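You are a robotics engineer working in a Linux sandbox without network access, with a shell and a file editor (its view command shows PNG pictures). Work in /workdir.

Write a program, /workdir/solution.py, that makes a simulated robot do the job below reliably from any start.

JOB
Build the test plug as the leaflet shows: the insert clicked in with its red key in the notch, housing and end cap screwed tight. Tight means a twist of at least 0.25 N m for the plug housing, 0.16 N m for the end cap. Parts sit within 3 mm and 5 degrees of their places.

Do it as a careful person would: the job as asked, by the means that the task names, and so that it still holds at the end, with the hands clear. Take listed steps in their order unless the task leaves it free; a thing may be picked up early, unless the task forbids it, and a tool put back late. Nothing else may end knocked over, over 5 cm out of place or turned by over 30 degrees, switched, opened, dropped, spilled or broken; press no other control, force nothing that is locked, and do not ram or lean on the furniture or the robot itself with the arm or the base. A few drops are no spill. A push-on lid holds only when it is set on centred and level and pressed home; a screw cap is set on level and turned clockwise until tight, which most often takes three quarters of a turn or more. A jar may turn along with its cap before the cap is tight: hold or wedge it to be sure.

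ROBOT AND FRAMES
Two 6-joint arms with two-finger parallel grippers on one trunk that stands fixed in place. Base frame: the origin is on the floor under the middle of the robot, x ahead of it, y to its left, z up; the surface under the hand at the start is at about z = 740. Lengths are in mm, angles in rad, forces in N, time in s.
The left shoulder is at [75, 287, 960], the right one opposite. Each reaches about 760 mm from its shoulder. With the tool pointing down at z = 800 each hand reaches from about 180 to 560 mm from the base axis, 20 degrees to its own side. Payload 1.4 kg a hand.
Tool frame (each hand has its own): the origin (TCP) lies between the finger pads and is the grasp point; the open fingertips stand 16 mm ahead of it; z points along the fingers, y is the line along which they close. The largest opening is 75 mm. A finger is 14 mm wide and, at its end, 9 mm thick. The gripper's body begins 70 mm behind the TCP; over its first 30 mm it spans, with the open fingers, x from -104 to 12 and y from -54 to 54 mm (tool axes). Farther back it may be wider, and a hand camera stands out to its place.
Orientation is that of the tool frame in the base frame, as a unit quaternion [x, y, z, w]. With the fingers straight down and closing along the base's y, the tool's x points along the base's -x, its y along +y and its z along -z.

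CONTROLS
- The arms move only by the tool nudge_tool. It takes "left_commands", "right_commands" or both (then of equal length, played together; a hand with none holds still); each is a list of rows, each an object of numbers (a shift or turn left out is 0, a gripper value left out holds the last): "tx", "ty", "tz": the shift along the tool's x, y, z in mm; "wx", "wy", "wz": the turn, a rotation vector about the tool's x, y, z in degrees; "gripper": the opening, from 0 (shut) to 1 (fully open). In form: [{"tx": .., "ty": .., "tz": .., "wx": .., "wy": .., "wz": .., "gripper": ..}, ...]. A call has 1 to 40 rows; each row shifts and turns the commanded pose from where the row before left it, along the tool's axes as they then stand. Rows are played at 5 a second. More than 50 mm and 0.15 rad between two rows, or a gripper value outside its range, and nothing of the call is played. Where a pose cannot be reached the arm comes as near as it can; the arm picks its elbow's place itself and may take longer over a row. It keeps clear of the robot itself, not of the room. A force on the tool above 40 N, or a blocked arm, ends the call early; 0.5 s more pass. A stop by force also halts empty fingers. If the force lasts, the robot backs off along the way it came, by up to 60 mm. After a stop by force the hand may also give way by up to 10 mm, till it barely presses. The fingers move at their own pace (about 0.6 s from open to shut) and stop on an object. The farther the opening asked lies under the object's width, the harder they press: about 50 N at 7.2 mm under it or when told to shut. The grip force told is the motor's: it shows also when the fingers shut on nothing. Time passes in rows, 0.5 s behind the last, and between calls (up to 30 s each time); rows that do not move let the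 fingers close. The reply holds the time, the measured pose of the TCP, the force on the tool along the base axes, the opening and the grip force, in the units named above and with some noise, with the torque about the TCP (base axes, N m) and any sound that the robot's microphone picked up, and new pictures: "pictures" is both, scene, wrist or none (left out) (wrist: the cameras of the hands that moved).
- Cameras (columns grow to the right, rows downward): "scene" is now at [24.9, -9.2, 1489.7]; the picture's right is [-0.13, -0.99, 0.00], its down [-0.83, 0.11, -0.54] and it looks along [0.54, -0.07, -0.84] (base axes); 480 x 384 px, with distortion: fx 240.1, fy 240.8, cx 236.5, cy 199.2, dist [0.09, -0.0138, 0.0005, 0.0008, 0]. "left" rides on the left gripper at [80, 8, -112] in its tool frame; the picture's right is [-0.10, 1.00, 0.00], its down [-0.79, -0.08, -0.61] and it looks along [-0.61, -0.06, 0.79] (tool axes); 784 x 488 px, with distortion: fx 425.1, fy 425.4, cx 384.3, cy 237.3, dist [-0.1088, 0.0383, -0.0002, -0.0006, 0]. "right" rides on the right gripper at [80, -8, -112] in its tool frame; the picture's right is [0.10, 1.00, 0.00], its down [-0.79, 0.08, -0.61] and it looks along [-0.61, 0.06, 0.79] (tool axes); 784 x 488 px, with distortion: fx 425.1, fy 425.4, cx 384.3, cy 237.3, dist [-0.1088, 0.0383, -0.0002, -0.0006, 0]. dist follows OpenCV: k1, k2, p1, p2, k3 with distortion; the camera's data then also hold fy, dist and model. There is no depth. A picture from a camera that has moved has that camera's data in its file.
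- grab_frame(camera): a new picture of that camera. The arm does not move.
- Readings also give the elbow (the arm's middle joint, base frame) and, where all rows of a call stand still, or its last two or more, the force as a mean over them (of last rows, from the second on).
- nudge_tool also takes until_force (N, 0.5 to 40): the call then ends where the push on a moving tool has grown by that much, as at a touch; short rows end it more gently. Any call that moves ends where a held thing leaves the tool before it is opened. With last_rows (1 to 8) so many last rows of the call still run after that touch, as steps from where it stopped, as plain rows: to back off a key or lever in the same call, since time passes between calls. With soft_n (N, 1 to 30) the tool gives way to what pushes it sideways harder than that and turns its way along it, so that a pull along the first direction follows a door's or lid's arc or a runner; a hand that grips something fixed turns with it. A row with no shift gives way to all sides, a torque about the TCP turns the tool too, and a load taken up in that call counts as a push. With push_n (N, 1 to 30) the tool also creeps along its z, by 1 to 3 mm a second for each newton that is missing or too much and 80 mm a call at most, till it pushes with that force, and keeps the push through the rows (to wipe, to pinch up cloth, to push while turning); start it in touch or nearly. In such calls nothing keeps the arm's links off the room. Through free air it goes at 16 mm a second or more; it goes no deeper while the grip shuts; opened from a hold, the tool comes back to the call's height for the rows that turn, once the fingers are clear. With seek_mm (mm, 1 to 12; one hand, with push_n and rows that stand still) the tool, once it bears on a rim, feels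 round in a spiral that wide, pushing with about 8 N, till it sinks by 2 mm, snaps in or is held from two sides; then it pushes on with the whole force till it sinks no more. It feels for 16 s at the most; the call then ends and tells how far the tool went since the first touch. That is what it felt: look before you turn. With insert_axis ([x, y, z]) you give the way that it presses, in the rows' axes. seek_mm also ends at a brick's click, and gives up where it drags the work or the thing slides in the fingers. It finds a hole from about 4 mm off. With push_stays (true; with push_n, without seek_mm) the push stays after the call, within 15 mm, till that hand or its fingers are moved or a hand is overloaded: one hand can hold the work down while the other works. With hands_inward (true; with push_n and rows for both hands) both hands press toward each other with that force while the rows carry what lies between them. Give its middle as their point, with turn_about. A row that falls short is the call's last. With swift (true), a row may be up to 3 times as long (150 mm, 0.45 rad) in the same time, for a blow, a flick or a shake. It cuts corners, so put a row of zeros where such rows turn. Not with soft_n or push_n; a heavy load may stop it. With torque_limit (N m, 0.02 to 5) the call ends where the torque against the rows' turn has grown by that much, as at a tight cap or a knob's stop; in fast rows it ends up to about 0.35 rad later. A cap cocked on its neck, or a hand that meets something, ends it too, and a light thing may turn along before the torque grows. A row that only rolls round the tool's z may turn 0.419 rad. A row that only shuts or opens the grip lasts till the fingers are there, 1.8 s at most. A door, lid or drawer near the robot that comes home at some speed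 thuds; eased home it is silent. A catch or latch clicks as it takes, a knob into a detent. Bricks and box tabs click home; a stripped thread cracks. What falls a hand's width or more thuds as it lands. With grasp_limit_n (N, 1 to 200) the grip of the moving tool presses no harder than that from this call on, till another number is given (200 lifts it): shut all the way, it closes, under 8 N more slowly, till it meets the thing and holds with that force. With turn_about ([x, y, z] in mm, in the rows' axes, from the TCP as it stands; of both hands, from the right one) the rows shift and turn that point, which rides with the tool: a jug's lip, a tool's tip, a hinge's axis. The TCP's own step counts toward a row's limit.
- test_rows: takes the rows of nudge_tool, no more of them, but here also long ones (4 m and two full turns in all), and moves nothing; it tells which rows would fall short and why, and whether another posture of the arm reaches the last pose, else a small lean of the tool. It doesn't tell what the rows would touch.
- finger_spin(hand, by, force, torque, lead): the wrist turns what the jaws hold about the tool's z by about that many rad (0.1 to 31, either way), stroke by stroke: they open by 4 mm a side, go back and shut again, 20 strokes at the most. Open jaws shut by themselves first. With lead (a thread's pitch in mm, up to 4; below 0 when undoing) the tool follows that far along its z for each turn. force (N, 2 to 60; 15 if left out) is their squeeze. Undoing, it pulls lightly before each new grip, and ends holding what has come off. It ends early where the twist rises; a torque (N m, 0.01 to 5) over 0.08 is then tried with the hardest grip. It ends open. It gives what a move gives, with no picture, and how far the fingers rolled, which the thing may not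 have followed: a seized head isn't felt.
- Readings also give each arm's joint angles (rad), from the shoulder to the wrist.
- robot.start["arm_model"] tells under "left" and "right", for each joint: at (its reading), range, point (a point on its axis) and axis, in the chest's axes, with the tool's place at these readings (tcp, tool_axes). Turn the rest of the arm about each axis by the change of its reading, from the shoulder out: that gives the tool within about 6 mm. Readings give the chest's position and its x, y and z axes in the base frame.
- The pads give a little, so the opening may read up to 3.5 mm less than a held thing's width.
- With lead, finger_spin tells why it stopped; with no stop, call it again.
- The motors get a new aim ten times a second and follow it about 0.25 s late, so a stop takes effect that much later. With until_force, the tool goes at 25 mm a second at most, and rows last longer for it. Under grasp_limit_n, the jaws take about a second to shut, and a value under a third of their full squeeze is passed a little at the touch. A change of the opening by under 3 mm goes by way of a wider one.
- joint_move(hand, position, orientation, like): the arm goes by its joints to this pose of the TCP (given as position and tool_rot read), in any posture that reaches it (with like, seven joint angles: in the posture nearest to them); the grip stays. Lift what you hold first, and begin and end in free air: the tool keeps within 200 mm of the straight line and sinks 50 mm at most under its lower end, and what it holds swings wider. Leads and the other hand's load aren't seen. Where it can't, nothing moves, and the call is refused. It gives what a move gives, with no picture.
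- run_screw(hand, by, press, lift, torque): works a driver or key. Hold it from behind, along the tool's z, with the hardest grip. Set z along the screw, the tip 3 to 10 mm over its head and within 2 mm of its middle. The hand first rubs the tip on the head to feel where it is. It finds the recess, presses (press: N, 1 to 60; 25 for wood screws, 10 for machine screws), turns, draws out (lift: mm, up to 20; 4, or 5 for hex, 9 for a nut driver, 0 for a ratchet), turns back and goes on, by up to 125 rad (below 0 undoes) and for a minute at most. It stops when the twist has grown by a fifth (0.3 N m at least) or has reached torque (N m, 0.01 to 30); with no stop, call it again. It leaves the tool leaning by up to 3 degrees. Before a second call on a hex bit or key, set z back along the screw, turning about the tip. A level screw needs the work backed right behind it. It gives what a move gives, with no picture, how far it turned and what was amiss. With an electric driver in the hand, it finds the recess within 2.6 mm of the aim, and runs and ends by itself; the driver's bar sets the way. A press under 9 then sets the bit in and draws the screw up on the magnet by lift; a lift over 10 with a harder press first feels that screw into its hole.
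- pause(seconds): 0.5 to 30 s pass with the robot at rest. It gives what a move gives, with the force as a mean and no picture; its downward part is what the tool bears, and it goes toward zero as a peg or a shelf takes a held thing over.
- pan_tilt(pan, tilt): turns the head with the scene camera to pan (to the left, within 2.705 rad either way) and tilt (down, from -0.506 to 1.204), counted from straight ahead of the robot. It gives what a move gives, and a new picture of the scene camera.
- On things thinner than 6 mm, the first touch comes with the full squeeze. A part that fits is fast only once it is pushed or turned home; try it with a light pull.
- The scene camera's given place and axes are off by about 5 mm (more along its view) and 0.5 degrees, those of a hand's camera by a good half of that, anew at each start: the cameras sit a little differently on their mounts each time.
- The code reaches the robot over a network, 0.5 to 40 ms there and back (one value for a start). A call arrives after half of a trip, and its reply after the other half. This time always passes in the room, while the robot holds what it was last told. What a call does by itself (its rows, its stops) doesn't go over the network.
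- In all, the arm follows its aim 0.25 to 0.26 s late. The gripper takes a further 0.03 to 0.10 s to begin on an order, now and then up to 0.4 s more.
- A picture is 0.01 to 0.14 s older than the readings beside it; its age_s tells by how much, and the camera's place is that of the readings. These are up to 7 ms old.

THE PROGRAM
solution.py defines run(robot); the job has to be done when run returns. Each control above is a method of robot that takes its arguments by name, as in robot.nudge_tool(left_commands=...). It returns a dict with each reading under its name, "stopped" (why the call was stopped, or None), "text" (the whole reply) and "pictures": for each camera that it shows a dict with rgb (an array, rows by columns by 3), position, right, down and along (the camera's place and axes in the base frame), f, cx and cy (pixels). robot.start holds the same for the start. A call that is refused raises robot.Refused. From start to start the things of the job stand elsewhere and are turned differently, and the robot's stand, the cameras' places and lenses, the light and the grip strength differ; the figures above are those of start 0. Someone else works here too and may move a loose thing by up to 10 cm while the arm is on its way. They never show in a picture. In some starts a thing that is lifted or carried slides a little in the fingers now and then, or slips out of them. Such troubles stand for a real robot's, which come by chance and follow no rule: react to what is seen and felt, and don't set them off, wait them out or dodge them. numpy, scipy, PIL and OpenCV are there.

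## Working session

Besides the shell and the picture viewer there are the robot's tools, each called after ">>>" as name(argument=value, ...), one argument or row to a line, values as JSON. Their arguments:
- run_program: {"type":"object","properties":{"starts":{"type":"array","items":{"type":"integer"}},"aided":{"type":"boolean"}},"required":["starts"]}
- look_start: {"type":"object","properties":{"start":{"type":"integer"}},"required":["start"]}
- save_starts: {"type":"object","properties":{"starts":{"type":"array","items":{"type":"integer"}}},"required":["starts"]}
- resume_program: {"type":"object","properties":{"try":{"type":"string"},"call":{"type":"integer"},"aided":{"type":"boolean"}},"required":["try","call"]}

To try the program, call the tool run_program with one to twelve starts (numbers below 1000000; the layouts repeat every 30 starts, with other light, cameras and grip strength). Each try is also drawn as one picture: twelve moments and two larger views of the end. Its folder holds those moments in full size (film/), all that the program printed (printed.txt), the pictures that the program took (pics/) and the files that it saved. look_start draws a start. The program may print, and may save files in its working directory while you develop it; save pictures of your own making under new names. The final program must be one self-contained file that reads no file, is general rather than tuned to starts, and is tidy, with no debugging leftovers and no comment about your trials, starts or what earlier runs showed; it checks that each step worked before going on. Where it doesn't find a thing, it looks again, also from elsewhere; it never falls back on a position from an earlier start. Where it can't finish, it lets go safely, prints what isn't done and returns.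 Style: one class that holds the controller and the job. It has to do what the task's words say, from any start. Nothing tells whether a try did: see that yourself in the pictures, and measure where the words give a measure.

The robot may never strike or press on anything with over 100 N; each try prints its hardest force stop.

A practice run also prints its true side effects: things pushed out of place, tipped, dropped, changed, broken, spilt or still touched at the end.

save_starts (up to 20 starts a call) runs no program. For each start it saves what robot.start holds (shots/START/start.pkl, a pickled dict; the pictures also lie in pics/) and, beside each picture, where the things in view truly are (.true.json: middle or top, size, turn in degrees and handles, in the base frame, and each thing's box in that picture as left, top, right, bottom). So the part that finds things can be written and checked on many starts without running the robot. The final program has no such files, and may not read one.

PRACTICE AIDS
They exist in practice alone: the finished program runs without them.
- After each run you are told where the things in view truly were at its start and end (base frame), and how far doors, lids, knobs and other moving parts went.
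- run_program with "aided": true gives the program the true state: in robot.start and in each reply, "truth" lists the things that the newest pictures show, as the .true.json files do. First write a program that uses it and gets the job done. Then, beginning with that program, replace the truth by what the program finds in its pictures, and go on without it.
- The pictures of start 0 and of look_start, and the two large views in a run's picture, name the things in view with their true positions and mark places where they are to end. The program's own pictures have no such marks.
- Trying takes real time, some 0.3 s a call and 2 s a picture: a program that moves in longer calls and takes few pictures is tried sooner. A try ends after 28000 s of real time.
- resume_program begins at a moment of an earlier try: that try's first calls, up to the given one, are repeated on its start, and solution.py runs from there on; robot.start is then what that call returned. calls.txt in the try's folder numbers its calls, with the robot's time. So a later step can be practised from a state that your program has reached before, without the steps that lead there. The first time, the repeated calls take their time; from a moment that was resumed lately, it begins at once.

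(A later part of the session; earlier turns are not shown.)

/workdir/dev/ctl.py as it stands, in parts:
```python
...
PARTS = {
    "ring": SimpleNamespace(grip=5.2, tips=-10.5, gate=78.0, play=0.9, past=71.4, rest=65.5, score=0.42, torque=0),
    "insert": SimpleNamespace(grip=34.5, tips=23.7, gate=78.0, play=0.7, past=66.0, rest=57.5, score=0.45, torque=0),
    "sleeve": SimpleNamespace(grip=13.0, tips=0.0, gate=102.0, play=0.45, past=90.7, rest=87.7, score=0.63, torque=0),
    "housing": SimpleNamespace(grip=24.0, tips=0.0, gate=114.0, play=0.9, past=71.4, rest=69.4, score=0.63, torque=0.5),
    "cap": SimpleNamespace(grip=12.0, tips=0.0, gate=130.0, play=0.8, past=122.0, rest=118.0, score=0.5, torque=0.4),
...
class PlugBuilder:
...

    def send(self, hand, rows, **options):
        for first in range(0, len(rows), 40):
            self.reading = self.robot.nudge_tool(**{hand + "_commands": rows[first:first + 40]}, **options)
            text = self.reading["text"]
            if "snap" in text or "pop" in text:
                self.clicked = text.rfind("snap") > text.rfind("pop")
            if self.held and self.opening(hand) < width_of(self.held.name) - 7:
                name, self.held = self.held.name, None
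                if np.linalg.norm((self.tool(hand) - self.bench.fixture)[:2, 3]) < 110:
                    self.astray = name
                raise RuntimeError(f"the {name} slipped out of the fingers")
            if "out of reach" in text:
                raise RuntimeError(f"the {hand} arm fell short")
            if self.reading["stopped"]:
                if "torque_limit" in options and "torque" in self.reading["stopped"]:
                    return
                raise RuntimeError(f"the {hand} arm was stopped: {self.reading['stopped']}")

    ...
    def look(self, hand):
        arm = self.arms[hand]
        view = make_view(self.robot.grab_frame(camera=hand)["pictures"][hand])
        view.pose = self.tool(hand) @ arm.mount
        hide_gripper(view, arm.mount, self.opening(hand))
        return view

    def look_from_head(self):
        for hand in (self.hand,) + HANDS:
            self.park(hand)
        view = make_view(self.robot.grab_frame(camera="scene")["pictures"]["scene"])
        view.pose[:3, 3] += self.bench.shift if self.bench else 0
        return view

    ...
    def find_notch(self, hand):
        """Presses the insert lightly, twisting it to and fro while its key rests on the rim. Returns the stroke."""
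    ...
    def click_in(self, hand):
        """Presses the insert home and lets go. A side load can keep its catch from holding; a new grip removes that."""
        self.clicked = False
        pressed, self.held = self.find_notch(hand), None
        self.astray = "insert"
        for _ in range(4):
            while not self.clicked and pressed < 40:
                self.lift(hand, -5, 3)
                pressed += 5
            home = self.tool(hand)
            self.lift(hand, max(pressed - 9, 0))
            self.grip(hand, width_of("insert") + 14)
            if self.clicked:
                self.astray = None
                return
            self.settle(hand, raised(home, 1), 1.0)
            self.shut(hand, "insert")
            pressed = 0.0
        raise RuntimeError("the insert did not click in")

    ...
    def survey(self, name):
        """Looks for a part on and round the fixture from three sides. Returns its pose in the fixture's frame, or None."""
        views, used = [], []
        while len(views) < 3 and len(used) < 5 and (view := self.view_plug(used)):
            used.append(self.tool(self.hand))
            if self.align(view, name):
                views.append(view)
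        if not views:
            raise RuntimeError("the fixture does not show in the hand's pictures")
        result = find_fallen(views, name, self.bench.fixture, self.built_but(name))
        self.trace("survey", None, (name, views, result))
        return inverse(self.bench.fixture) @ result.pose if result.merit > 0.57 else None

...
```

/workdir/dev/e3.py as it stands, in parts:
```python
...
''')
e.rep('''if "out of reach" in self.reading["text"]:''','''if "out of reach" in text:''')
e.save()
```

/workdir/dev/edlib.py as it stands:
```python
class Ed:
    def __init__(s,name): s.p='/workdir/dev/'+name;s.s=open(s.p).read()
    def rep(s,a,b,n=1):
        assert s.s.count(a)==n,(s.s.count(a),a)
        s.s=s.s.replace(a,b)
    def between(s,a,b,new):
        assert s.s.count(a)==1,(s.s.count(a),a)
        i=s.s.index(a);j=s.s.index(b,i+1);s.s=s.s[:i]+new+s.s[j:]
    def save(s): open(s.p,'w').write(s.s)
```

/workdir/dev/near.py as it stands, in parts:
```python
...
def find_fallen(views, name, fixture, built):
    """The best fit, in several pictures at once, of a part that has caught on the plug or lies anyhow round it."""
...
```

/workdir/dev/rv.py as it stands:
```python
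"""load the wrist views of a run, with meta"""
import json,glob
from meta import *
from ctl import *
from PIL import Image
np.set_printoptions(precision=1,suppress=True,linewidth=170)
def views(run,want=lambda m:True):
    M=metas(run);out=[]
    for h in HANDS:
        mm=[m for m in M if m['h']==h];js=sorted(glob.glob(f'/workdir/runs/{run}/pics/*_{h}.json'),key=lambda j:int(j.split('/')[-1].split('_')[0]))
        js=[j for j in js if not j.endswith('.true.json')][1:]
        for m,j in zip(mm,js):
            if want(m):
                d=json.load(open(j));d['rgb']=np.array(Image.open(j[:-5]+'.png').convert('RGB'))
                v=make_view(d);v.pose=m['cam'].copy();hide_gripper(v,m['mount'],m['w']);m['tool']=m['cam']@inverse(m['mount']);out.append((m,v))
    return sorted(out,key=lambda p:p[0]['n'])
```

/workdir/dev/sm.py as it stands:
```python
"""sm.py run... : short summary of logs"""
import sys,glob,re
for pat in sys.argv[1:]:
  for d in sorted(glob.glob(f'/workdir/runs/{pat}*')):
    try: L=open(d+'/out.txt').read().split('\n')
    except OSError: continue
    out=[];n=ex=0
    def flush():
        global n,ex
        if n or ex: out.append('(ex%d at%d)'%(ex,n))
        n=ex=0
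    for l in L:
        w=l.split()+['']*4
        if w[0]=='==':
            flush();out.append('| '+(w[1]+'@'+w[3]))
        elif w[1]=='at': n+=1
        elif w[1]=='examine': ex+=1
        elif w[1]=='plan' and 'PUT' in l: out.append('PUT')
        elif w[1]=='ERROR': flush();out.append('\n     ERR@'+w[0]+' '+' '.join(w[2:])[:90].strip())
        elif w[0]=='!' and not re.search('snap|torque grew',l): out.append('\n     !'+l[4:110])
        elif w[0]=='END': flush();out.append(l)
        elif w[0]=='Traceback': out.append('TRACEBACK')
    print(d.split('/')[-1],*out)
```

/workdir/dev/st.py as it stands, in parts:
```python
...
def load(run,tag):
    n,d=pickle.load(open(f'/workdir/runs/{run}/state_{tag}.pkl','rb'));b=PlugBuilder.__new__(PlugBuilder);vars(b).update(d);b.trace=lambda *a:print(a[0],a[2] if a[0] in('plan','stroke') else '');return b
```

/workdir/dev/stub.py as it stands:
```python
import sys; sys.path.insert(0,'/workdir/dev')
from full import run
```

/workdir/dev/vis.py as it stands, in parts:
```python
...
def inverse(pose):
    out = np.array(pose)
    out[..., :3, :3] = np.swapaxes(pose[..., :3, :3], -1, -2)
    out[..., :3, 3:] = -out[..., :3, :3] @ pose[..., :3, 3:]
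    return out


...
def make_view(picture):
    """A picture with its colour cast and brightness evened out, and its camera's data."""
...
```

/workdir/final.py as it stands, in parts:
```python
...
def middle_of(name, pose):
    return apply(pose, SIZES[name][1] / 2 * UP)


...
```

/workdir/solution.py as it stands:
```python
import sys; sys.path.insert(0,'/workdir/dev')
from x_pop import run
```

```bash
cd /workdir; cat > dev/e9.py <<'EOF'
from edlib import Ed
e=Ed('ctl.py')
e.rep('''        self.clicked = False
        pressed, self.held = self.find_notch(hand), None
        self.astray = "insert"
''','''        pressed = self.find_notch(hand)
        self.held, self.astray = None, "insert"
''')
e.rep('''            self.reading = self.robot.nudge_tool(**{hand + "_commands": rows[first:first + 40]}, **options)
            text = self.reading["text"]
            if "snap" in text or "pop" in text:
                self.clicked = text.rfind("snap") > text.rfind("pop")
''','''            self.reading = self.listen(self.robot.nudge_tool(**{hand + "_commands": rows[first:first + 40]}, **options))
''')
e.rep('if "out of reach" in text:','if "out of reach" in self.reading["text"]:')
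e.rep('''    def send(self, hand, rows''','''    def listen(self, reply):
        """Keeps track of the insert's catch, which snaps as it takes and pops as it lets go. Returns the reply."""
        text = reply.get("text") or ""
        if "snap" in text or "pop" in text:
            self.clicked = text.rfind("snap") > text.rfind("pop")
        return reply

    def send(self, hand, rows''')
e.rep('view = make_view(self.robot.grab_frame(camera=hand)["pictures"][hand])','view = make_view(self.listen(self.robot.grab_frame(camera=hand))["pictures"][hand])')
e.rep('view = make_view(self.robot.grab_frame(camera="scene")["pictures"]["scene"])','view = make_view(self.listen(self.robot.grab_frame(camera="scene"))["pictures"]["scene"])')
e.save()
EOF
python3 dev/e9.py; cat dev/tfall.py; ls runs/05[02]*/sv*.pkl; nproc
```

```text
from rv import *
import time
V=views('045_start110',lambda m:38<=m['n']<=48) if 0 else None
# timing on synthetic views
import json
from PIL import Image
d=json.load(open('/workdir/start0/pics/000_left.json'));d['rgb']=np.array(Image.open('/workdir/start0/pics/000_left.png').convert('RGB'))
v=make_view(d);F=frame((498,72,742.8))
for name in ('ring','housing'):
    t=time.time();r=find_fallen([v,v,v],name,F,{'ring':59.1,'insert':50.2} if name!='ring' else {});print(name,r.merit,time.time()-t)
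    print(r.score,r.share,(inverse(F)@r.pose)[:3,2:].T)
    from shape import draw
    im=draw(v,r.pose,outline_of(name)(eye_of(v,r.pose)),None if name=='ring' else im,1)
cv2.imwrite('view/a.png',im[...,::-1])
runs/050_start113/sv036.pkl
runs/050_start113/sv058.pkl
runs/050_start113/sv076.pkl
runs/050_start113/sv131.pkl
runs/050_start113/sv152.pkl
runs/050_start113/sv160.pkl
runs/050_start113/sv168.pkl
runs/050_start113/sv176.pkl
runs/050_start113/sv184.pkl
runs/050_start113/sv258.pkl
runs/050_start113/sv277.pkl
runs/050_start114/sv045.pkl
runs/050_start114/sv065.pkl
runs/050_start114/sv082.pkl
runs/050_start114/sv1134.pkl
runs/050_start114/sv1145.pkl
runs/050_start114/sv130.pkl
runs/050_start114/sv148.pkl
runs/050_start114/sv227.pkl
runs/050_start114/sv324.pkl
runs/050_start114/sv396.pkl
runs/050_start114/sv449.pkl
runs/050_start114/sv476.pkl
runs/050_start114/sv497.pkl
runs/050_start114/sv508.pkl
runs/050_start114/sv519.pkl
runs/050_start114/sv540.pkl
runs/050_start114/sv567.pkl
runs/050_start114/sv591.pkl
runs/050_start114/sv661.pkl
runs/050_start114/sv683.pkl
runs/052_start128/sv164.pkl
runs/052_start140/sv103.pkl
runs/052_start140/sv249.pkl
runs/052_start140/sv333.pkl
runs/052_start142/sv262.pkl
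runs/052_start144/sv128.pkl
runs/052_start144/sv155.pkl
runs/052_start146/sv189.pkl
runs/052_start146/sv244.pkl
runs/052_start149/sv043.pkl
2
```

```bash
cd /workdir; cat > dev/tsv.py <<'EOF'
import sys,glob,pickle,time
from ctl import *
np.set_printoptions(precision=1,suppress=True,linewidth=170)
for f in sys.argv[1:]:
    d=pickle.load(open(f,'rb'));views=[SimpleNamespace(**dict(v,rgb=v['rgb'].astype(np.float32))) for v in d['views']]
    t=time.time();r=find_fallen(views,d['name'],d['fixture'],d['built']);P=inverse(d['fixture'])@r.pose;T=d['truth']
    print(f[5:],d['name'],'m %.2f'%r.merit,'rel',P[:3,3],'mid',middle_of(d['name'],r.pose),'tilt %.0f'%np.degrees(np.arccos(np.clip(P[2,2],-1,1))),'TRUE',T and (T['centre'],T['tilt']),'%.0fs'%(time.time()-t),flush=True)
EOF
(python3 dev/tsv.py runs/052_start140/sv*.pkl runs/052_start12*/sv*.pkl runs/052_start14[2-9]/sv*.pkl > /tmp/a.txt &  python3 dev/tsv.py runs/050_start113/sv*.pkl > /tmp/b.txt; wait); cat /tmp/a.txt /tmp/b.txt
```

```text
Still running in the background as job /tmp/bash_jobs.1000/a12b783bdc71 (pid 3705).
```

```bash
cat /tmp/a.txt /tmp/b.txt; uptime
```

```text
052_start140/sv103.pkl insert m 0.57 rel [-0.1  0.6 49.7] mid [411.5  69.3 816.9] tilt 1 TRUE ([423.0, 72.0, 817.0], 0) 79s
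052_start140/sv249.pkl insert m 0.60 rel [ 0.5 -0.8 49.7] mid [423.2  85.2 816.9] tilt 1 TRUE ([423.0, 72.0, 817.0], 0) 70s
052_start140/sv333.pkl insert m 0.51 rel [ 0.1 -0.5 50.2] mid [423.   85.9 817.4] tilt 0 TRUE ([423.0, 72.0, 817.0], 0) 83s
052_start128/sv164.pkl housing m 0.71 rel [-0.1  0.2 69.4] mid [421.5  79.8 843. ] tilt 0 TRUE ([424.0, 71.0, 843.0], 0) 98s
052_start142/sv262.pkl housing m 0.66 rel [-0.4 -0.3 63.1] mid [423.3  -5.6 836.6] tilt 0 TRUE ([424.0, 0.0, 837.0], 0) 97s
052_start144/sv128.pkl housing m 0.40 rel [-44.9   5.1  36.2] mid [428.9  12.9 777.5] tilt 93 TRUE ([525.0, 144.0, 771.0], 0) 92s
050_start113/sv036.pkl ring m 0.74 rel [  7.2 -15.4  60.3] mid [470.7 -88.1 804.3] tilt 54 TRUE ([465.0, -89.0, 804.0], 54) 31s
050_start113/sv058.pkl ring m 0.27 rel [  4.1 -57.5  23.7] mid [503.6 -60.4 767.4] tilt 65 TRUE ([316.0, -255.0, 742.0], 0) 28s
050_start113/sv076.pkl ring m 0.26 rel [ 24.7 -54.8  21.8] mid [482.  -40.1 765.8] tilt 54 TRUE ([316.0, -255.0, 742.0], 0) 29s
050_start113/sv131.pkl insert m 0.79 rel [ 59.3 -49.2  10.3] mid [435.6  -3.1 752.7] tilt 91 TRUE ([437.0, -11.0, 752.0], 90) 68s
050_start113/sv152.pkl insert m 0.42 rel [49.6 51.7 14. ] mid [ 406.5 -117.2  754.8] tilt 94 TRUE ([424.0, 270.0, 14.0], 90) 83s
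050_start113/sv160.pkl insert m 0.43 rel [ 48.8 -53.    2.3] mid [479.7 -42.8 746.3] tilt 87 TRUE ([424.0, 270.0, 14.0], 90) 79s
050_start113/sv168.pkl insert m 0.44 rel [ 7.7 51.8  6.3] mid [ 401.5 -112.4  748.5] tilt 91 TRUE ([424.0, 270.0, 14.0], 90) 80s
050_start113/sv176.pkl insert m 0.44 rel [-4.7 50.6  8.4] mid [ 446.5 -154.1  751.1] tilt 90 TRUE ([424.0, 270.0, 14.0], 90) 81s
050_start113/sv184.pkl insert m 0.36 rel [  8.1 -47.5  20.6] mid [505.9 -74.  759.9] tilt 98 TRUE ([424.0, 270.0, 14.0], 90) 81s
 20:18:38 up  3:42,  0 users,  load average: 3.34, 2.88, 2.05
```

```bash
tail -n +7 /tmp/a.txt; tail -n 2 /tmp/b.txt; cd /workdir; grep -h "survey" runs/050_start114/out.txt | cut -c1-150; grep -h "examine . i" runs/04[4-9]*/out.txt runs/05[1-3]*/out.txt | grep -v "^$" | awk '{split($5,a,"/"); print a[1]}' | sort -n | uniq -c | tr '\n' ' '
```

```text
052_start144/sv155.pkl housing m 0.35 rel [ 14.8 -63.8  64.5] mid [472.6 111.3 786.4] tilt 133 TRUE ([523.0, 145.0, 771.0], 0) 89s
052_start146/sv189.pkl housing m 0.81 rel [-0.3 -0.  70.2] mid [425.3  -6.2 843.6] tilt 0 TRUE ([424.0, 0.0, 843.0], 0) 76s
052_start146/sv244.pkl housing m 0.78 rel [ 0.2 -0.4 64.2] mid [425.2  -6.2 837.5] tilt 0 TRUE ([424.0, 0.0, 837.0], 0) 66s
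052_start149/sv043.pkl ring m 0.32 rel [ -4.6 -83.6  10.3] mid [492.1 121.3 755.4] tilt 7 TRUE ([435.0, -103.0, 751.0], 172) 20s
050_start113/sv258.pkl insert m 0.38 rel [-6.6 51.6 10.1] mid [ 446.8 -156.2  756.6] tilt 81 TRUE ([424.0, 270.0, 14.0], 90) 72s
050_start113/sv277.pkl insert m 0.42 rel [ 7.8 51.   9.3] mid [ 402.  -111.7  751.5] tilt 91 TRUE ([424.0, 270.0, 14.0], 90) 61s
45 survey ring m 0.67 s 0.67/1.00 rel [ 8.5  9.9 62.3] mid [406.6  69.4 806.2] tilt 63 TRUE ([409.0, 70.0, 807.0], 61)  f0.75/1.00 f0.66/0.99 f0.84/1.
65 survey ring m 0.72 s 0.72/1.00 rel [ 0.6 43.5 24.7] mid [389.1  39.1 769. ] tilt 50 TRUE ([392.0, 39.0, 769.0], 50)  f0.82/1.00 f0.86/1.00 f0.80/1.
82 survey ring m 0.72 s 0.72/1.00 rel [ 0.6 43.5 24.8] mid [389.2  39.  769.1] tilt 50 TRUE ([392.0, 39.0, 769.0], 50)  f0.87/1.00 f0.83/1.00 f0.80/1.
130 survey insert m 0.77 s 0.80/0.47 rel [ 71.7 103.1  10.8] mid [303.9  72.1 753.2] tilt 91 TRUE ([308.0, 72.0, 754.0], 90)  f0.82/1.00 f0.86/1.00 f0
148 survey insert m 0.47 s 0.47/1.00 rel [ 48.7 -52.8   2. ] mid [442.2 124.8 746. ] tilt 87 TRUE ([308.0, 6.0, 752.0], 90)  f0.78/1.00 f0.86/1.00 f0.
227 survey insert m 0.73 s 0.73/0.93 rel [-82.9 -38.5  10.5] mid [518.   61.  753.2] tilt 91 TRUE ([520.0, 62.0, 753.0], 90)  f0.83/1.00 f0.86/1.00 f0
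324 survey sleeve m 0.53 s 0.54/1.00 rel [ 54.9 -17.7   7. ] mid [402.7 114.2 751.9] tilt 78 TRUE ([327.0, 179.0, 752.0], 88)  f0.82/1.00 f0.78/1.00 f
396 survey sleeve m 0.84 s 0.84/0.98 rel [-81.7 -73.1  -2.5] mid [531.1  64.  750.8] tilt 0 TRUE ([533.0, 65.0, 751.0], 0)  f0.82/1.00 f0.78/1.00 f0.7
449 survey housing m 0.47 s 0.47/0.92 rel [-14.7  18.1  79.9] mid [397.9  26.2 815.5] tilt 104 TRUE ([353.0, -4.0, 771.0], 0)  f0.76/1.00 f0.72/1.00 f
476 survey sleeve m 0.75 s 0.75/1.00 rel [ 0.3  0.2 87.6] mid [421.2  70.7 840.9] tilt 0 TRUE ([424.0, 71.0, 841.0], 0)  h0.77/0.82 f0.65/1.00 f0.72/0
497 survey housing m 0.48 s 0.48/0.97 rel [ 41.9 -34.7  46.9] mid [435.6 105.8 804.5] tilt 61 TRUE ([489.0, 180.0, 771.0], 0)  f0.78/1.00 f0.78/1.00 f
508 survey housing m 0.49 s 0.49/0.97 rel [ 12.7 -25.2  87.5] mid [410.7 117.7 818.2] tilt 113 TRUE ([489.0, 180.0, 771.0], 0)  f0.73/1.00 f0.79/1.00 
519 survey housing m 0.36 s 0.36/0.97 rel [22.2 60.8 71.9] mid [378.6  54.6 838.8] tilt 38 TRUE ([489.0, 180.0, 771.0], 0)  f0.78/1.00 f0.76/1.00 f0.8
540 survey housing m 0.45 s 0.45/0.98 rel [-13.5 -55.6  28.2] mid [449.6 122.6 773.6] tilt 85 TRUE ([488.0, 159.0, 771.0], 0)  f0.83/1.00 f0.79/1.00 f
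567 survey sleeve m 0.78 s 0.78/1.00 rel [ 0.5  0.2 88. ] mid [421.3  71.2 841.1] tilt 0 TRUE ([424.0, 71.0, 841.0], 0)  h0.78/0.79 f0.65/1.00 f0.72/1
591 survey housing m 0.67 s 0.67/1.00 rel [-0.2 -0.  69.9] mid [422.4  70.7 843.2] tilt 1 TRUE ([424.0, 71.0, 843.0], 0)  f0.55/1.00 f0.58/1.00 f0.56/
661 survey cap m 0.65 s 0.65/0.94 rel [68.2 37.7  1.6] mid [347.3  92.9 753.9] tilt 2 TRUE ([350.0, 92.0, 750.0], 180)  f0.84/1.00 f0.83/1.00 f0.77/1.
683 survey cap m 0.62 s 0.62/0.79 rel [ -0.5  -4.1 145.2] mid [426.3  74.3 878.2] tilt 171 TRUE ([429.0, 74.0, 878.0], 174)  f0.65/1.00 f0.62/0.99 f0.
1134 survey cap m 0.39 s 0.43/1.00 rel [ 20.5 -38.9  44.8] mid [428.1 106.5 789.9] tilt 74 TRUE ([577.0, -36.0, 761.0], 78)  f0.81/1.00 f0.85/0.99 f0.
1145 survey cap m 0.39 s 0.39/0.89 rel [ 14.5 -70.2   2.4] mid [466.2 136.1 751.6] tilt 47 TRUE ([577.0, -36.0, 761.0], 78)  f0.82/1.00 f0.85/1.00 f0.
      1 0.15       1 0.29       1 0.30       3 0.34       4 0.35       6 0.36       1 0.37       4 0.38       7 0.39       4 0.40       5 0.41       8 0.42       4 0.43       5 0.44       2 0.45       2 0.46       4 0.47       2 0.48       1 0.50       2 0.51       3 0.52       1 0.53       1 0.54       1 0.55       2 0.57       1 0.59       2 0.62       1 0.64       1 0.65       2 0.66       1 0.67       2 0.68       1 0.70       1 0.71       4 0.72       1 0.73       4 0.75       3 0.76       3 0.77       1 0.78       1 0.79       1 0.80       3 0.83       4 0.84       1 0.85       1 0.86 
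```

```bash
cd /workdir; for k in "inspect . i" "inspect . r" "inspect . s" "inspect . h" "inspect . c"; do echo "$k:"; grep -h "$k" runs/04[4-9]*/out.txt runs/05[2-3]*/out.txt | awk '{split($5,a,"/"); print a[1]}' | sort -n | tr '\n' ' '; echo; done; echo pick; for f in runs/04[4-9]*/out.txt runs/052*/out.txt; do grep -A1 "plan insert" $f | grep "pick insert" | awk '{split($6,a,"/"); print a[1]}'; done | sort -n | tr '\n' ' '; echo; grep -H "examine . i" runs/04[4-9]*/out.txt runs/052*/out.txt | grep -v start140 | awk '{split($5,a,"/"); if (a[1]<0.66) print}'
```

```text
inspect . i:
0.50 0.53 0.58 0.58 0.58 0.65 0.65 0.66 0.67 0.68 0.68 0.68 0.69 0.69 0.70 0.70 0.70 0.71 0.71 0.72 0.73 0.75 0.75 0.75 0.75 0.80 
inspect . r:
0.09 0.10 0.10 0.10 0.11 0.11 0.12 0.14 0.14 0.15 0.15 0.15 0.15 0.15 0.15 0.15 0.16 0.16 0.16 0.17 0.17 0.17 0.17 0.18 0.18 0.18 0.18 0.19 0.19 0.20 0.20 0.20 0.20 0.20 0.20 0.20 0.21 0.21 0.21 0.21 0.21 0.21 0.21 0.21 0.22 0.22 0.22 0.22 0.23 0.23 0.23 0.23 0.24 0.24 0.24 0.24 0.24 0.24 0.25 0.25 0.25 0.25 0.25 0.25 0.25 0.25 0.26 0.26 0.26 0.26 0.27 0.27 0.27 0.27 0.27 0.27 0.28 0.29 0.31 0.31 0.31 0.31 0.32 0.35 0.37 0.47 0.52 0.55 0.66 0.66 0.67 0.68 0.70 0.71 0.71 0.72 0.73 0.73 0.73 0.74 0.74 0.74 0.74 0.75 0.75 0.76 0.76 0.76 0.76 0.77 0.80 0.80 0.81 0.82 0.82 0.83 0.84 
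inspect . s:
0.68 0.70 0.74 0.76 0.77 0.77 0.77 0.78 0.78 0.79 0.80 0.80 0.80 0.81 0.81 0.82 0.82 0.82 0.82 0.82 0.82 0.83 0.83 0.84 0.85 0.87 0.89 0.90 
inspect . h:
0.68 0.71 0.72 0.73 0.73 0.73 0.73 0.74 0.74 0.74 0.74 0.74 0.76 0.76 0.76 0.76 0.76 0.76 0.77 0.78 0.78 0.78 0.78 0.79 0.79 0.80 0.80 0.80 0.80 0.80 0.81 0.81 0.81 0.81 0.81 0.81 0.82 0.82 0.82 0.82 0.82 0.83 0.83 0.83 0.83 0.83 0.86 0.86 
inspect . c:
0.67 0.71 0.71 0.72 0.72 0.73 0.75 0.76 0.76 0.76 0.77 0.77 0.77 0.77 0.77 0.77 0.78 0.78 0.78 0.79 0.79 0.79 0.79 0.79 0.79 0.79 0.79 0.80 0.80 0.80 0.80 0.80 0.80 0.81 0.81 0.81 0.81 0.81 0.82 0.82 0.82 0.82 0.82 0.83 0.83 0.83 0.83 0.83 0.83 0.84 0.84 0.85 
pick
0.37 0.42 0.56 0.66 0.67 0.68 0.68 0.69 0.70 0.70 0.71 0.71 0.71 0.73 0.74 0.74 0.74 0.75 0.75 0.75 0.76 0.76 0.76 0.77 0.77 0.77 0.77 0.78 0.78 0.79 0.79 0.79 0.80 0.80 0.81 0.82 
runs/044_start94/out.txt:49 examine r i 0.64/1.00 [479.2 -76.5 746.9] [-0.1  0.9] 
runs/044_start98/out.txt:46 examine r i 0.62/1.00 [ 314.6 -142.8  751.6] [-38.1  42.5] 
runs/044_start98/out.txt:53 examine r i 0.62/1.00 [ 315.1 -144.2  752.9] [-36.4  44.2] 
runs/044_start98/out.txt:62 examine r i 0.65/1.00 [ 314.9 -143.8  752.1] [-36.4  44.2] 
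runs/052_start128/out.txt:42 examine r i 0.57/1.00 [ 312.  -140.6  751.8] [-37.2  43.6] 
```

```bash
cd /workdir; cat > dev/e10.py <<'EOF'
from edlib import Ed
e=Ed('ctl.py')
e.rep('if result.merit > 0.57 else None','if result.merit > min(PARTS[name].score + 0.04, 0.57) else None')
e.save()
EOF
python3 dev/e10.py; cp dev/stub.py solution.py
```

```text
(no output)
```

>>> run_program(
  starts=[150,151,152,153,154,155,156,157,158,159,170,173],
  aided=true,
)

```text
start 150: the program ran to its end; ended at 811 s after 286 calls; force stops 0; side effects: none; picture: runs/054_start150/film.png
truly, at the start (base frame, mm): sealing ring middle [604.0, -39.0, 757.0], turned -133.0 degrees; spacer sleeve middle [419.0, -38.0, 751.0], turned 118.0 degrees; contact insert middle [634.0, 113.0, 765.0], turned 165.0 degrees; plug housing middle [380.0, -144.0, 771.0], turned 150.0 degrees; end cap middle [421.0, -227.0, 750.0], turned 65.0 degrees; peg board middle [604.0, -39.0, 747.0], turned -133.0 degrees; leaflet middle [722.0, -181.0, 873.0], turned -129.0 degrees
truly, at the end (base frame, mm): sealing ring middle [495.0, 71.0, 804.0], turned -85.0 degrees; plug housing middle [495.0, 71.0, 837.0], turned 70.0 degrees; end cap middle [495.0, 71.0, 866.0], turned 168.0 degrees; terminal block middle [393.0, -614.0, 753.0], turned -140.0 degrees; bench bin middle [424.0, -650.0, 782.0], turned -135.0 degrees; terminal block middle [456.0, -687.0, 753.0], turned -130.0 degrees

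start 151: the program ran to its end; ended at 1350 s after 326 calls; force stops 0; side effects: none; picture: runs/054_start151/film.png
truly, at the start (base frame, mm): sealing ring middle [422.0, -170.0, 757.0], turned -137.0 degrees; spacer sleeve middle [245.0, -207.0, 751.0], turned -64.0 degrees; contact insert middle [398.0, 104.0, 765.0], turned -14.0 degrees; plug housing middle [493.0, -42.0, 776.0], turned -113.0 degrees; end cap middle [337.0, -300.0, 755.0], turned -128.0 degrees; leaflet middle [500.0, -370.0, 873.0], turned -138.0 degrees; peg board middle [422.0, -170.0, 747.0], turned -137.0 degrees
truly, at the end (base frame, mm): sealing ring middle [319.0, -35.0, 804.0], turned -30.0 degrees; spacer sleeve middle [182.0, -214.0, 751.0], turned -62.0 degrees; contact insert middle [317.0, -34.0, 817.0], turned -134.0 degrees; plug housing middle [451.0, -2.0, 771.0], turned -112.0 degrees; end cap middle [393.0, 55.0, 750.0], turned -76.0 degrees; terminal block middle [216.0, -721.0, 753.0], turned -140.0 degrees; bench bin middle [247.0, -757.0, 782.0], turned -135.0 degrees; leaflet middle [500.0, -370.0, 873.0], turned -138.0 degrees; terminal block middle [279.0, -793.0, 753.0], turned -130.0 degrees
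Not done: sleeve, housing, cap (neither hand can get at the sleeve).

start 152: the program ran to its end; ended at 866 s after 313 calls; force stops 0; side effects: none; picture: runs/054_start152/film.png
truly, at the start (base frame, mm): sealing ring middle [523.0, 170.0, 757.0], turned -45.0 degrees; spacer sleeve middle [486.0, 21.0, 751.0], turned -19.0 degrees; contact insert middle [688.0, -73.0, 765.0], turned -172.0 degrees; plug housing middle [412.0, 332.0, 771.0], turned -51.0 degrees; end cap middle [315.0, 101.0, 750.0], turned 65.0 degrees; peg board middle [523.0, 170.0, 747.0], turned -45.0 degrees
truly, at the end (base frame, mm): sealing ring middle [425.0, 70.0, 804.0], turned -111.0 degrees; plug housing middle [424.0, 71.0, 837.0], turned -108.0 degrees; end cap middle [424.0, 71.0, 866.0], turned 77.0 degrees

start 153: the program ran to its end; ended at 701 s after 251 calls; force stops 0; side effects: none; picture: runs/054_start153/film.png
truly, at the start (base frame, mm): sealing ring middle [466.0, -116.0, 757.0], turned -131.0 degrees; spacer sleeve middle [285.0, -68.0, 751.0], turned -63.0 degrees; contact insert middle [501.0, -46.0, 771.0], turned 85.0 degrees; plug housing middle [508.0, 21.0, 774.0], turned -126.0 degrees; end cap middle [375.0, -260.0, 754.0], turned 100.0 degrees; peg board middle [466.0, -116.0, 747.0], turned -131.0 degrees; leaflet middle [658.0, -241.0, 873.0], turned -132.0 degrees
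truly, at the end (base frame, mm): sealing ring middle [354.0, 1.0, 804.0], turned 5.0 degrees; spacer sleeve middle [354.0, 0.0, 841.0], turned 73.0 degrees; contact insert middle [353.0, 1.0, 817.0], turned -136.0 degrees; plug housing middle [354.0, 0.0, 837.0], turned 44.0 degrees; end cap middle [354.0, 0.0, 866.0], turned 36.0 degrees; terminal block middle [251.0, -685.0, 753.0], turned -140.0 degrees; bench bin middle [283.0, -721.0, 782.0], turned -135.0 degrees; terminal block middle [315.0, -757.0, 753.0], turned -130.0 degrees

start 154: the program ran to its end; ended at 714 s after 251 calls; force stops 0; side effects: none; picture: runs/054_start154/film.png
truly, at the start (base frame, mm): sealing ring middle [417.0, -134.0, 757.0], turned -135.0 degrees; spacer sleeve middle [230.0, -269.0, 751.0], turned 107.0 degrees; contact insert middle [508.0, -74.0, 771.0], turned -124.0 degrees; plug housing middle [514.0, 127.0, 771.0], turned -123.0 degrees; end cap middle [256.0, -138.0, 750.0], turned 90.0 degrees; peg board middle [417.0, -134.0, 747.0], turned -135.0 degrees; leaflet middle [640.0, -201.0, 873.0], turned -140.0 degrees
truly, at the end (base frame, mm): sealing ring middle [318.0, -35.0, 804.0], turned 2.0 degrees; spacer sleeve middle [318.0, -35.0, 841.0], turned 92.0 degrees; contact insert middle [317.0, -34.0, 817.0], turned -135.0 degrees; plug housing middle [318.0, -35.0, 837.0], turned 45.0 degrees; end cap middle [318.0, -35.0, 866.0], turned 133.0 degrees; terminal block middle [216.0, -720.0, 753.0], turned -140.0 degrees; bench bin middle [248.0, -757.0, 782.0], turned -135.0 degrees; terminal block middle [279.0, -793.0, 753.0], turned -130.0 degrees

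start 155: the program ran to its end; ended at 650 s after 242 calls; force stops 0; side effects: none; picture: runs/054_start155/film.png
truly, at the start (base frame, mm): sealing ring middle [523.0, -170.0, 757.0], turned -135.0 degrees; spacer sleeve middle [595.0, -141.0, 757.0], turned 97.0 degrees; contact insert middle [520.0, 1.0, 765.0], turned 0.0 degrees; plug housing middle [325.0, -159.0, 771.0], turned -175.0 degrees; end cap middle [462.0, -324.0, 750.0], turned -8.0 degrees; peg board middle [523.0, -170.0, 747.0], turned -135.0 degrees; leaflet middle [693.0, -320.0, 873.0], turned -140.0 degrees
truly, at the end (base frame, mm): sealing ring middle [424.0, -71.0, 804.0], turned -7.0 degrees; plug housing middle [424.0, -71.0, 837.0], turned -53.0 degrees; end cap middle [424.0, -71.0, 866.0], turned -115.0 degrees; terminal block middle [322.0, -756.0, 753.0], turned -140.0 degrees; bench bin middle [354.0, -792.0, 782.0], turned -135.0 degrees

start 156: the program ran to its end; ended at 748 s after 261 calls; force stops 0; side effects: none; picture: runs/054_start156/film.png
truly, at the start (base frame, mm): sealing ring middle [523.0, -99.0, 757.0], turned -135.0 degrees; spacer sleeve middle [309.0, -125.0, 751.0], turned 2.0 degrees; contact insert middle [622.0, 151.0, 765.0], turned 102.0 degrees; plug housing middle [518.0, 96.0, 771.0], turned 45.0 degrees; end cap middle [273.0, -199.0, 750.0], turned -71.0 degrees; peg board middle [523.0, -99.0, 747.0], turned -135.0 degrees
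truly, at the end (base frame, mm): plug housing middle [424.0, 0.0, 837.0], turned 170.0 degrees; end cap middle [424.0, 0.0, 866.0], turned 154.0 degrees; terminal block middle [322.0, -685.0, 753.0], turned -140.0 degrees; bench bin middle [354.0, -721.0, 782.0], turned -135.0 degrees; terminal block middle [385.0, -757.0, 753.0], turned -130.0 degrees

start 157: the program ran to its end; ended at 701 s after 252 calls; force stops 0; side effects: none; picture: runs/054_start157/film.png
truly, at the start (base frame, mm): sealing ring middle [523.0, -28.0, 757.0], turned -135.0 degrees; spacer sleeve middle [720.0, 178.0, 751.0], turned 145.0 degrees; contact insert middle [562.0, -95.0, 765.0], turned -128.0 degrees; plug housing middle [397.0, -46.0, 771.0], turned -176.0 degrees; end cap middle [508.0, -142.0, 750.0], turned -37.0 degrees; peg board middle [523.0, -28.0, 747.0], turned -135.0 degrees; leaflet middle [687.0, -172.0, 873.0], turned -139.0 degrees
truly, at the end (base frame, mm): sealing ring middle [424.0, 71.0, 804.0], turned -165.0 degrees; plug housing middle [424.0, 71.0, 837.0], turned 44.0 degrees; end cap middle [424.0, 71.0, 866.0], turned 127.0 degrees; terminal block middle [322.0, -614.0, 753.0], turned -140.0 degrees; bench bin middle [354.0, -650.0, 782.0], turned -135.0 degrees; terminal block middle [386.0, -687.0, 753.0], turned -130.0 degrees

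start 158: the program ran to its end; ended at 968 s after 334 calls; force stops 0; side effects: none; picture: runs/054_start158/film.png
truly, at the start (base frame, mm): sealing ring middle [428.0, -91.0, 757.0], turned -140.0 degrees; spacer sleeve middle [385.0, -184.0, 755.0], turned 92.0 degrees; contact insert middle [292.0, -123.0, 753.0], turned 39.0 degrees; plug housing middle [432.0, -226.0, 771.0], turned 32.0 degrees; end cap middle [571.0, 160.0, 750.0], turned -166.0 degrees; peg board middle [428.0, -91.0, 747.0], turned -140.0 degrees; leaflet middle [645.0, -236.0, 873.0], turned -133.0 degrees
truly, at the end (base frame, mm): sealing ring middle [424.0, 71.0, 804.0], turned 99.0 degrees; plug housing middle [424.0, 71.0, 837.0], turned 53.0 degrees; end cap middle [424.0, 71.0, 866.0], turned -15.0 degrees; terminal block middle [322.0, -614.0, 753.0], turned -140.0 degrees; bench bin middle [354.0, -651.0, 782.0], turned -135.0 degrees; terminal block middle [385.0, -687.0, 753.0], turned -130.0 degrees

start 159: the program ran to its end; ended at 701 s after 274 calls; force stops 0; side effects: none; picture: runs/054_start159/film.png
truly, at the start (base frame, mm): sealing ring middle [523.0, -281.0, 757.0], turned -140.0 degrees; spacer sleeve middle [498.0, -334.0, 757.0], turned 106.0 degrees; contact insert middle [364.0, -414.0, 752.0], turned -57.0 degrees; plug housing middle [682.0, -106.0, 771.0], turned -63.0 degrees; end cap middle [449.0, -213.0, 750.0], turned 124.0 degrees; peg board middle [523.0, -281.0, 747.0], turned -140.0 degrees; leaflet middle [641.0, -422.0, 873.0], turned -136.0 degrees
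truly, at the end (base frame, mm): spacer sleeve middle [424.0, -141.0, 841.0], turned -14.0 degrees; contact insert middle [423.0, -140.0, 817.0], turned -136.0 degrees; plug housing middle [424.0, -141.0, 837.0], turned 137.0 degrees; end cap middle [424.0, -141.0, 866.0], turned -102.0 degrees

start 170: the program ran to its end; ended at 156 s after 61 calls; force stops 12, the hardest at 40 N; side effects: none; picture: runs/054_start170/film.png
truly, at the start (base frame, mm): sealing ring middle [507.0, -7.0, 757.0], turned -140.0 degrees; spacer sleeve middle [327.0, -168.0, 751.0], turned 103.0 degrees; contact insert middle [631.0, 64.0, 771.0], turned -162.0 degrees; plug housing middle [323.0, 7.0, 771.0], turned 61.0 degrees; end cap middle [592.0, 191.0, 750.0], turned -64.0 degrees; peg board middle [507.0, -7.0, 747.0], turned -140.0 degrees; leaflet middle [625.0, -199.0, 873.0], turned -132.0 degrees
truly, at the end (base frame, mm): spacer sleeve middle [327.0, -168.0, 751.0], turned 103.0 degrees; contact insert middle [503.0, 122.0, 765.0], turned -161.0 degrees; plug housing middle [323.0, 7.0, 771.0], turned 61.0 degrees; end cap middle [592.0, 191.0, 750.0], turned -64.0 degrees; peg board middle [507.0, -7.0, 747.0], turned -140.0 degrees; leaflet middle [625.0, -199.0, 873.0], turned -132.0 degrees; terminal block middle [322.0, -614.0, 753.0], turned -140.0 degrees; bench bin middle [354.0, -650.0, 782.0], turned -135.0 degrees; terminal block middle [386.0, -687.0, 753.0], turned -130.0 degrees
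Not done: insert, sleeve, housing, cap (the left arm was stopped: stopped in row 7 (left hand): the force on the tool passed its limit at 40 N (the readings are from after the stop); the commanded pose is now the measured one).

start 173: the program ran to its end; ended at 622 s after 233 calls; force stops 0; side effects: none; picture: runs/054_start173/film.png
truly, at the start (base frame, mm): sealing ring middle [559.0, -205.0, 757.0], turned -135.0 degrees; spacer sleeve middle [394.0, -334.0, 751.0], turned 30.0 degrees; contact insert middle [554.0, -25.0, 765.0], turned -81.0 degrees; plug housing middle [483.0, -379.0, 771.0], turned 44.0 degrees; end cap middle [608.0, -162.0, 756.0], turned -33.0 degrees; peg board middle [559.0, -205.0, 747.0], turned -135.0 degrees
truly, at the end (base frame, mm): contact insert middle [459.0, -105.0, 817.0], turned -135.0 degrees; plug housing middle [460.0, -106.0, 837.0], turned -104.0 degrees; end cap middle [460.0, -106.0, 866.0], turned -94.0 degrees
```

```bash
cd /workdir; cat runs/054_start170/out.txt | cut -c1-250; python3 dev/sm.py 054 | cut -c1-250
```

```text
== ring call 3 t 12 setbacks 0
12 examine l h 0.70/1.00 [314.1   7.4 741.1] [-0.2 -0.2]  f0.79/0.97 f0.82/1.00 f0.74/1.00
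12 twin l s 0.57/1.00 [327.8 -23.1 754.1] [-56.3   7.7] 
14 examine l s 0.66/1.00 [ 321.  -168.9  744.6] [0.  0.9] 
14 twin l h 0.45/1.00 [ 318.6 -225.   766.7] [ 2.4 57.2] 
16 examine l r 0.77/1.00 [502.5  -1.  755.3] [-0.7  0.1] 
16 plan ring 1.8 left az 315 tilt 15 
18 pick ring l r 0.76/1.00 [501.8  -1.8 756.1] [-0.1  0.1] 
20 pick ring l r 0.72/1.00 [500.5  -3.7 756. ] [-0.1  0.2] 
22 pick ring l r 0.70/1.00 [500.5  -4.3 755.3] [-0.2  0.3] 
26    at [-0.2  4.3 91.2] [-1.  -1.5]   h0.83/0.84 f0.85/0.63 G [ 0.7 -0.1 13.2]
28    at [-0.6 -1.7 84. ] [ 1. -1.]   h0.81/0.84 f0.80/0.60 G [ 0.7 -0.1 13.1]
30    at [-0.3  0.1 78.3] [-0.   0.3]   h0.80/0.82 f0.83/0.59 G [ 0.8 -0.1 12.9]
32    at [-0.5 -0.  65.4] [ 0.1 -0.3]   h0.63/0.75 f0.90/0.61 G [ 1.  -0.1 12.6]
36 inspect l r 0.66/1.00 [414.5  73.8 801.4] [0.5 0.9]  f0.84/0.58
36    at [-0.3 -0.  58.7] [ 0.3 -1. ]   G 
== insert call 36 t 104 setbacks 0
40 examine l i 0.74/1.00 [627.3  67.1 746.1] [-1.1  0.1] 
40 plan insert 6.7 left az 225 tilt 30 
42 pick insert l i 0.67/1.00 [628.1  67.8 745.5] [-1.   0.4] 
44 pick insert l i 0.64/1.00 [627.8  67.7 746. ] [-0.6  0.4] 
46 pick insert l i 0.58/1.00 [629.2  66.6 747. ] [-0.4  0.1] 
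   ! 49 ['stopped in row 7 (left hand): the force on the tool passed its limit at 40 N (the readings are from after the stop); the commanded pose is now the measured one']
49 ERROR the left arm was stopped: stopped in row 7 (left hand): the force on the tool passed its limit at 40 N (the readings are from after the stop); the commanded pose is now the measured one
   ! 50 ['stopped in row 7 (left hand): the force on the tool passed its limit at 40 N (the readings are from after the stop); the commanded pose is now the measured one']
50 ERROR the left arm was stopped: stopped in row 7 (left hand): the force on the tool passed its limit at 40 N (the readings are from after the stop); the commanded pose is now the measured one
   ! 51 ['stopped in row 3 (left hand): the force on the tool passed its limit at 40 N (the readings are from after the stop); the commanded pose is now the measured one']
51 ERROR the left arm was stopped: stopped in row 3 (left hand): the force on the tool passed its limit at 40 N (the readings are from after the stop); the commanded pose is now the measured one
   ! 52 ['stopped in row 7 (left hand): the force on the tool passed its limit at 40 N (the readings are from after the stop); the commanded pose is now the measured one']
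52 ERROR the left arm was stopped: stopped in row 7 (left hand): the force on the tool passed its limit at 40 N (the readings are from after the stop); the commanded pose is now the measured one
   ! 53 ['stopped in row 6 (left hand): the force on the tool passed its limit at 40 N (the readings are from after the stop); the commanded pose is now the measured one']
53 ERROR the left arm was stopped: stopped in row 6 (left hand): the force on the tool passed its limit at 40 N (the readings are from after the stop); the commanded pose is now the measured one
   ! 54 ['stopped in row 6 (left hand): the force on the tool passed its limit at 40 N (the readings are from after the stop); the commanded pose is now the measured one']
54 ERROR the left arm was stopped: stopped in row 6 (left hand): the force on the tool passed its limit at 40 N (the readings are from after the stop); the commanded pose is now the measured one
   ! 55 ['stopped in row 8 (left hand): the force on the tool passed its limit at 40 N (the readings are from after the stop); the commanded pose is now the measured one']
55 ERROR the left arm was stopped: stopped in row 8 (left hand): the force on the tool passed its limit at 40 N (the readings are from after the stop); the commanded pose is now the measured one
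   ! 56 ['stopped in row 7 (left hand): the force on the tool passed its limit at 40 N (the readings are from after the stop); the commanded pose is now the measured one']
56 ERROR the left arm was stopped: stopped in row 7 (left hand): the force on the tool passed its limit at 40 N (the readings are from after the stop); the commanded pose is now the measured one
   ! 57 ['stopped in row 4 (left hand): the force on the tool passed its limit at 40 N (the readings are from after the stop); the commanded pose is now the measured one']
57 ERROR the left arm was stopped: stopped in row 4 (left hand): the force on the tool passed its limit at 40 N (the readings are from after the stop); the commanded pose is now the measured one
   ! 58 ['stopped in row 6 (left hand): the force on the tool passed its limit at 40 N (the readings are from after the stop); the commanded pose is now the measured one']
58 ERROR the left arm was stopped: stopped in row 6 (left hand): the force on the tool passed its limit at 40 N (the readings are from after the stop); the commanded pose is now the measured one
   ! 59 ['stopped in row 8 (left hand): the force on the tool passed its limit at 40 N (the readings are from after the stop); the commanded pose is now the measured one']
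59 ERROR the left arm was stopped: stopped in row 8 (left hand): the force on the tool passed its limit at 40 N (the readings are from after the stop); the commanded pose is now the measured one
   ! 60 ['stopped in row 7 (left hand): the force on the tool passed its limit at 40 N (the readings are from after the stop); the commanded pose is now the measured one']
60 ERROR the left arm was stopped: stopped in row 7 (left hand): the force on the tool passed its limit at 40 N (the readings are from after the stop); the commanded pose is now the measured one
END t 156 real 256
054_start150 | ring@3 PUT (ex4 at7) | insert@52 (ex1 at11) | sleeve@93 (ex1 at5) | housing@117 (ex1 at9) | screw@154 (ex0 at1) | cap@205 (ex1 at5) | screw@233 (ex0 at1) END t 811 real 870
054_start151 | ring@3 (ex3 at5) | insert@43 (ex1 at5) | sleeve@70 (ex6 at0) 
     ERR@96 neither hand can get at the sleeve | sleeve@98 (ex9 at0) 
     ERR@142 the sleeve was not found | sleeve@144 PUT (ex5 at0) 
     ERR@181 the right arm does not reach | sleeve@183 
     ERR@189 neither hand can get at the sleeve | sleeve@191 PUT (ex7 at0) 
     ERR@242 neither hand can get at the sleeve | sleeve@244 (ex6 at0) 
     ERR@265 neither hand can get at the sleeve | sleeve@267 (ex6 at0) 
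     ERR@288 neither hand can get at the sleeve | sleeve@290 (ex8 at0) 
     ERR@325 neither hand can get at the sleeve END t 1350 real 1448
054_start152 | ring@7 
     ! 41 ['stopped in row 19 (left hand): the held thing left the tool; the commanded pose is now the measured  (ex3 at0) 
     ERR@41 the ring slipped out of the fingers | ring@43 (ex1 at6) | insert@77 PUT (ex2 at0) 
     ERR@101 the insert is no longer where it was seen | insert@103 (ex1 at11) | sleeve@140 (ex1 at9) | housing@176 (ex1 at10) | screw@210 (ex0 at1) | cap@253 (ex1 at5) | screw@277 (ex0 at1) END t 866 real 928
054_start153 | ring@3 (ex4 at4) | insert@47 (ex1 at8) | sleeve@80 (ex1 at7) | housing@110 (ex1 at5) | screw@134 (ex0 at1) | cap@189 (ex1 at5) | screw@213 (ex0 at1) END t 701 real 776
054_start154 | ring@3 (ex3 at6) | insert@45 (ex1 at6) | sleeve@73 PUT (ex2 at6) | housing@120 (ex1 at7) | screw@149 (ex0 at1) | cap@192 (ex1 at5) | screw@217 (ex0 at1) END t 714 real 771
054_start155 | ring@3 (ex4 at5) | insert@45 (ex1 at6) | sleeve@76 (ex1 at7) | housing@108 (ex1 at5) | screw@132 (ex0 at1) | cap@177 (ex1 at5) | screw@203 (ex0 at1) END t 650 real 732
054_start156 | ring@3 (ex4 at5) | insert@45 PUT (ex2 at8) | sleeve@94 (ex1 at6) | housing@120 (ex1 at7) | screw@150 (ex0 at1) | cap@198 (ex1 at6) | screw@226 (ex0 at1) END t 748 real 807
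054_start157 | ring@3 (ex4 at5) | insert@44 (ex1 at8) | sleeve@82 PUT (ex2 at5) | housing@126 (ex1 at5) | screw@150 (ex0 at1) | cap@193 (ex1 at5) | screw@217 (ex0 at1) END t 701 real 780
054_start158 | ring@3 
     ! 32 ['stopped in row 18 (right hand): the held thing left the tool; the commanded pose is now the measured (ex3 at3) 
     ERR@32 the ring slipped out of the fingers | ring@34 (ex4 at0) 
     ERR@73 the ring was not found | ring@75 (ex0 at5) | insert@103 PUT (ex2 at7) | sleeve@153 (ex1 at10) | housing@187 (ex1 at10) | screw@226 (ex0 at1) | cap@269 (ex1 at5) | screw@296 (ex0 at1) END t 968 real 1020
054_start159 | ring@3 (ex3 at9) | insert@45 PUT (ex2 at7) | sleeve@96 (ex1 at7) | housing@124 PUT (ex2 at7) | screw@170 (ex0 at1) | cap@212 (ex1 at5) | screw@236 (ex0 at1) END t 701 real 809
054_start170 | ring@3 (ex3 at5) | insert@36 
     ! 49 ['stopped in row 7 (left hand): the force on the tool passed its limit at 40 N (the readings are from  (ex1 at0) 
     ERR@49 the left arm was stopped: stopped in row 7 (left hand): the force on the tool passed its l 
     ! 50 ['stopped in row 7 (left hand): the force on the tool passed its limit at 40 N (the readings are from  
     ERR@50 the left arm was stopped: stopped in row 7 (left hand): the force on the tool passed its l 
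     ! 51 ['stopped in row 3 (left hand): the force on the tool passed its limit at 40 N (the readings are from  
     ERR@51 the left arm was stopped: stopped in row 3 (left hand): the force on the tool passed its l 
     ! 52 ['stopped in row 7 (left hand): the force on the tool passed its limit at 40 N (the readings are from  
     ERR@52 the left arm was stopped: stopped in row 7 (left hand): the force on the tool passed its l 
     ! 53 ['stopped in row 6 (left hand): the force on the tool passed its limit at 40 N (the readings are from  
     ERR@53 the left arm was stopped: stopped in row 6 (left hand): the force on the tool passed its l 
     ! 54 ['stopped in row 6 (left hand): the force on the tool passed its limit at 40 N (the readings are from  
     ERR@54 the left arm was stopped: stopped in row 6 (left hand): the force on the tool passed its l 
     ! 55 ['stopped in row 8 (left hand): the force on the tool passed its limit at 40 N (the readings are from  
     ERR@55 the left arm was stopped: stopped in row 8 (left hand): the force on the tool passed its l 
     ! 56 ['stopped in row 7 (left hand): the force on the tool passed its limit at 40 N (the readings are from  
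     ERR@56 the left arm was stopped: stopped in row 7 (left hand): the force on the tool passed its l 
     ! 57 ['stopped in row 4 (left hand): the force on the tool passed its limit at 40 N (the readings are from  
     ERR@57 the left arm was stopped: stopped in row 4 (left hand): the force on the tool passed its l 
     ! 58 ['stopped in row 6 (left hand): the force on the tool passed its limit at 40 N (the readings are from  
     ERR@58 the left arm was stopped: stopped in row 6 (left hand): the force on the tool passed its l 
     ! 59 ['stopped in row 8 (left hand): the force on the tool passed its limit at 40 N (the readings are from  
     ERR@59 the left arm was stopped: stopped in row 8 (left hand): the force on the tool passed its l 
     ! 60 ['stopped in row 7 (left hand): the force on the tool passed its limit at 40 N (the readings are from  
     ERR@60 the left arm was stopped: stopped in row 7 (left hand): the force on the tool passed its l END t 156 real 256
054_start173 | ring@3 (ex4 at5) | insert@38 (ex1 at8) | sleeve@69 (ex1 at10) | housing@103 (ex1 at5) | screw@127 (ex0 at1) | cap@172 (ex1 at6) | screw@199 (ex0 at1) END t 622 real 713
```

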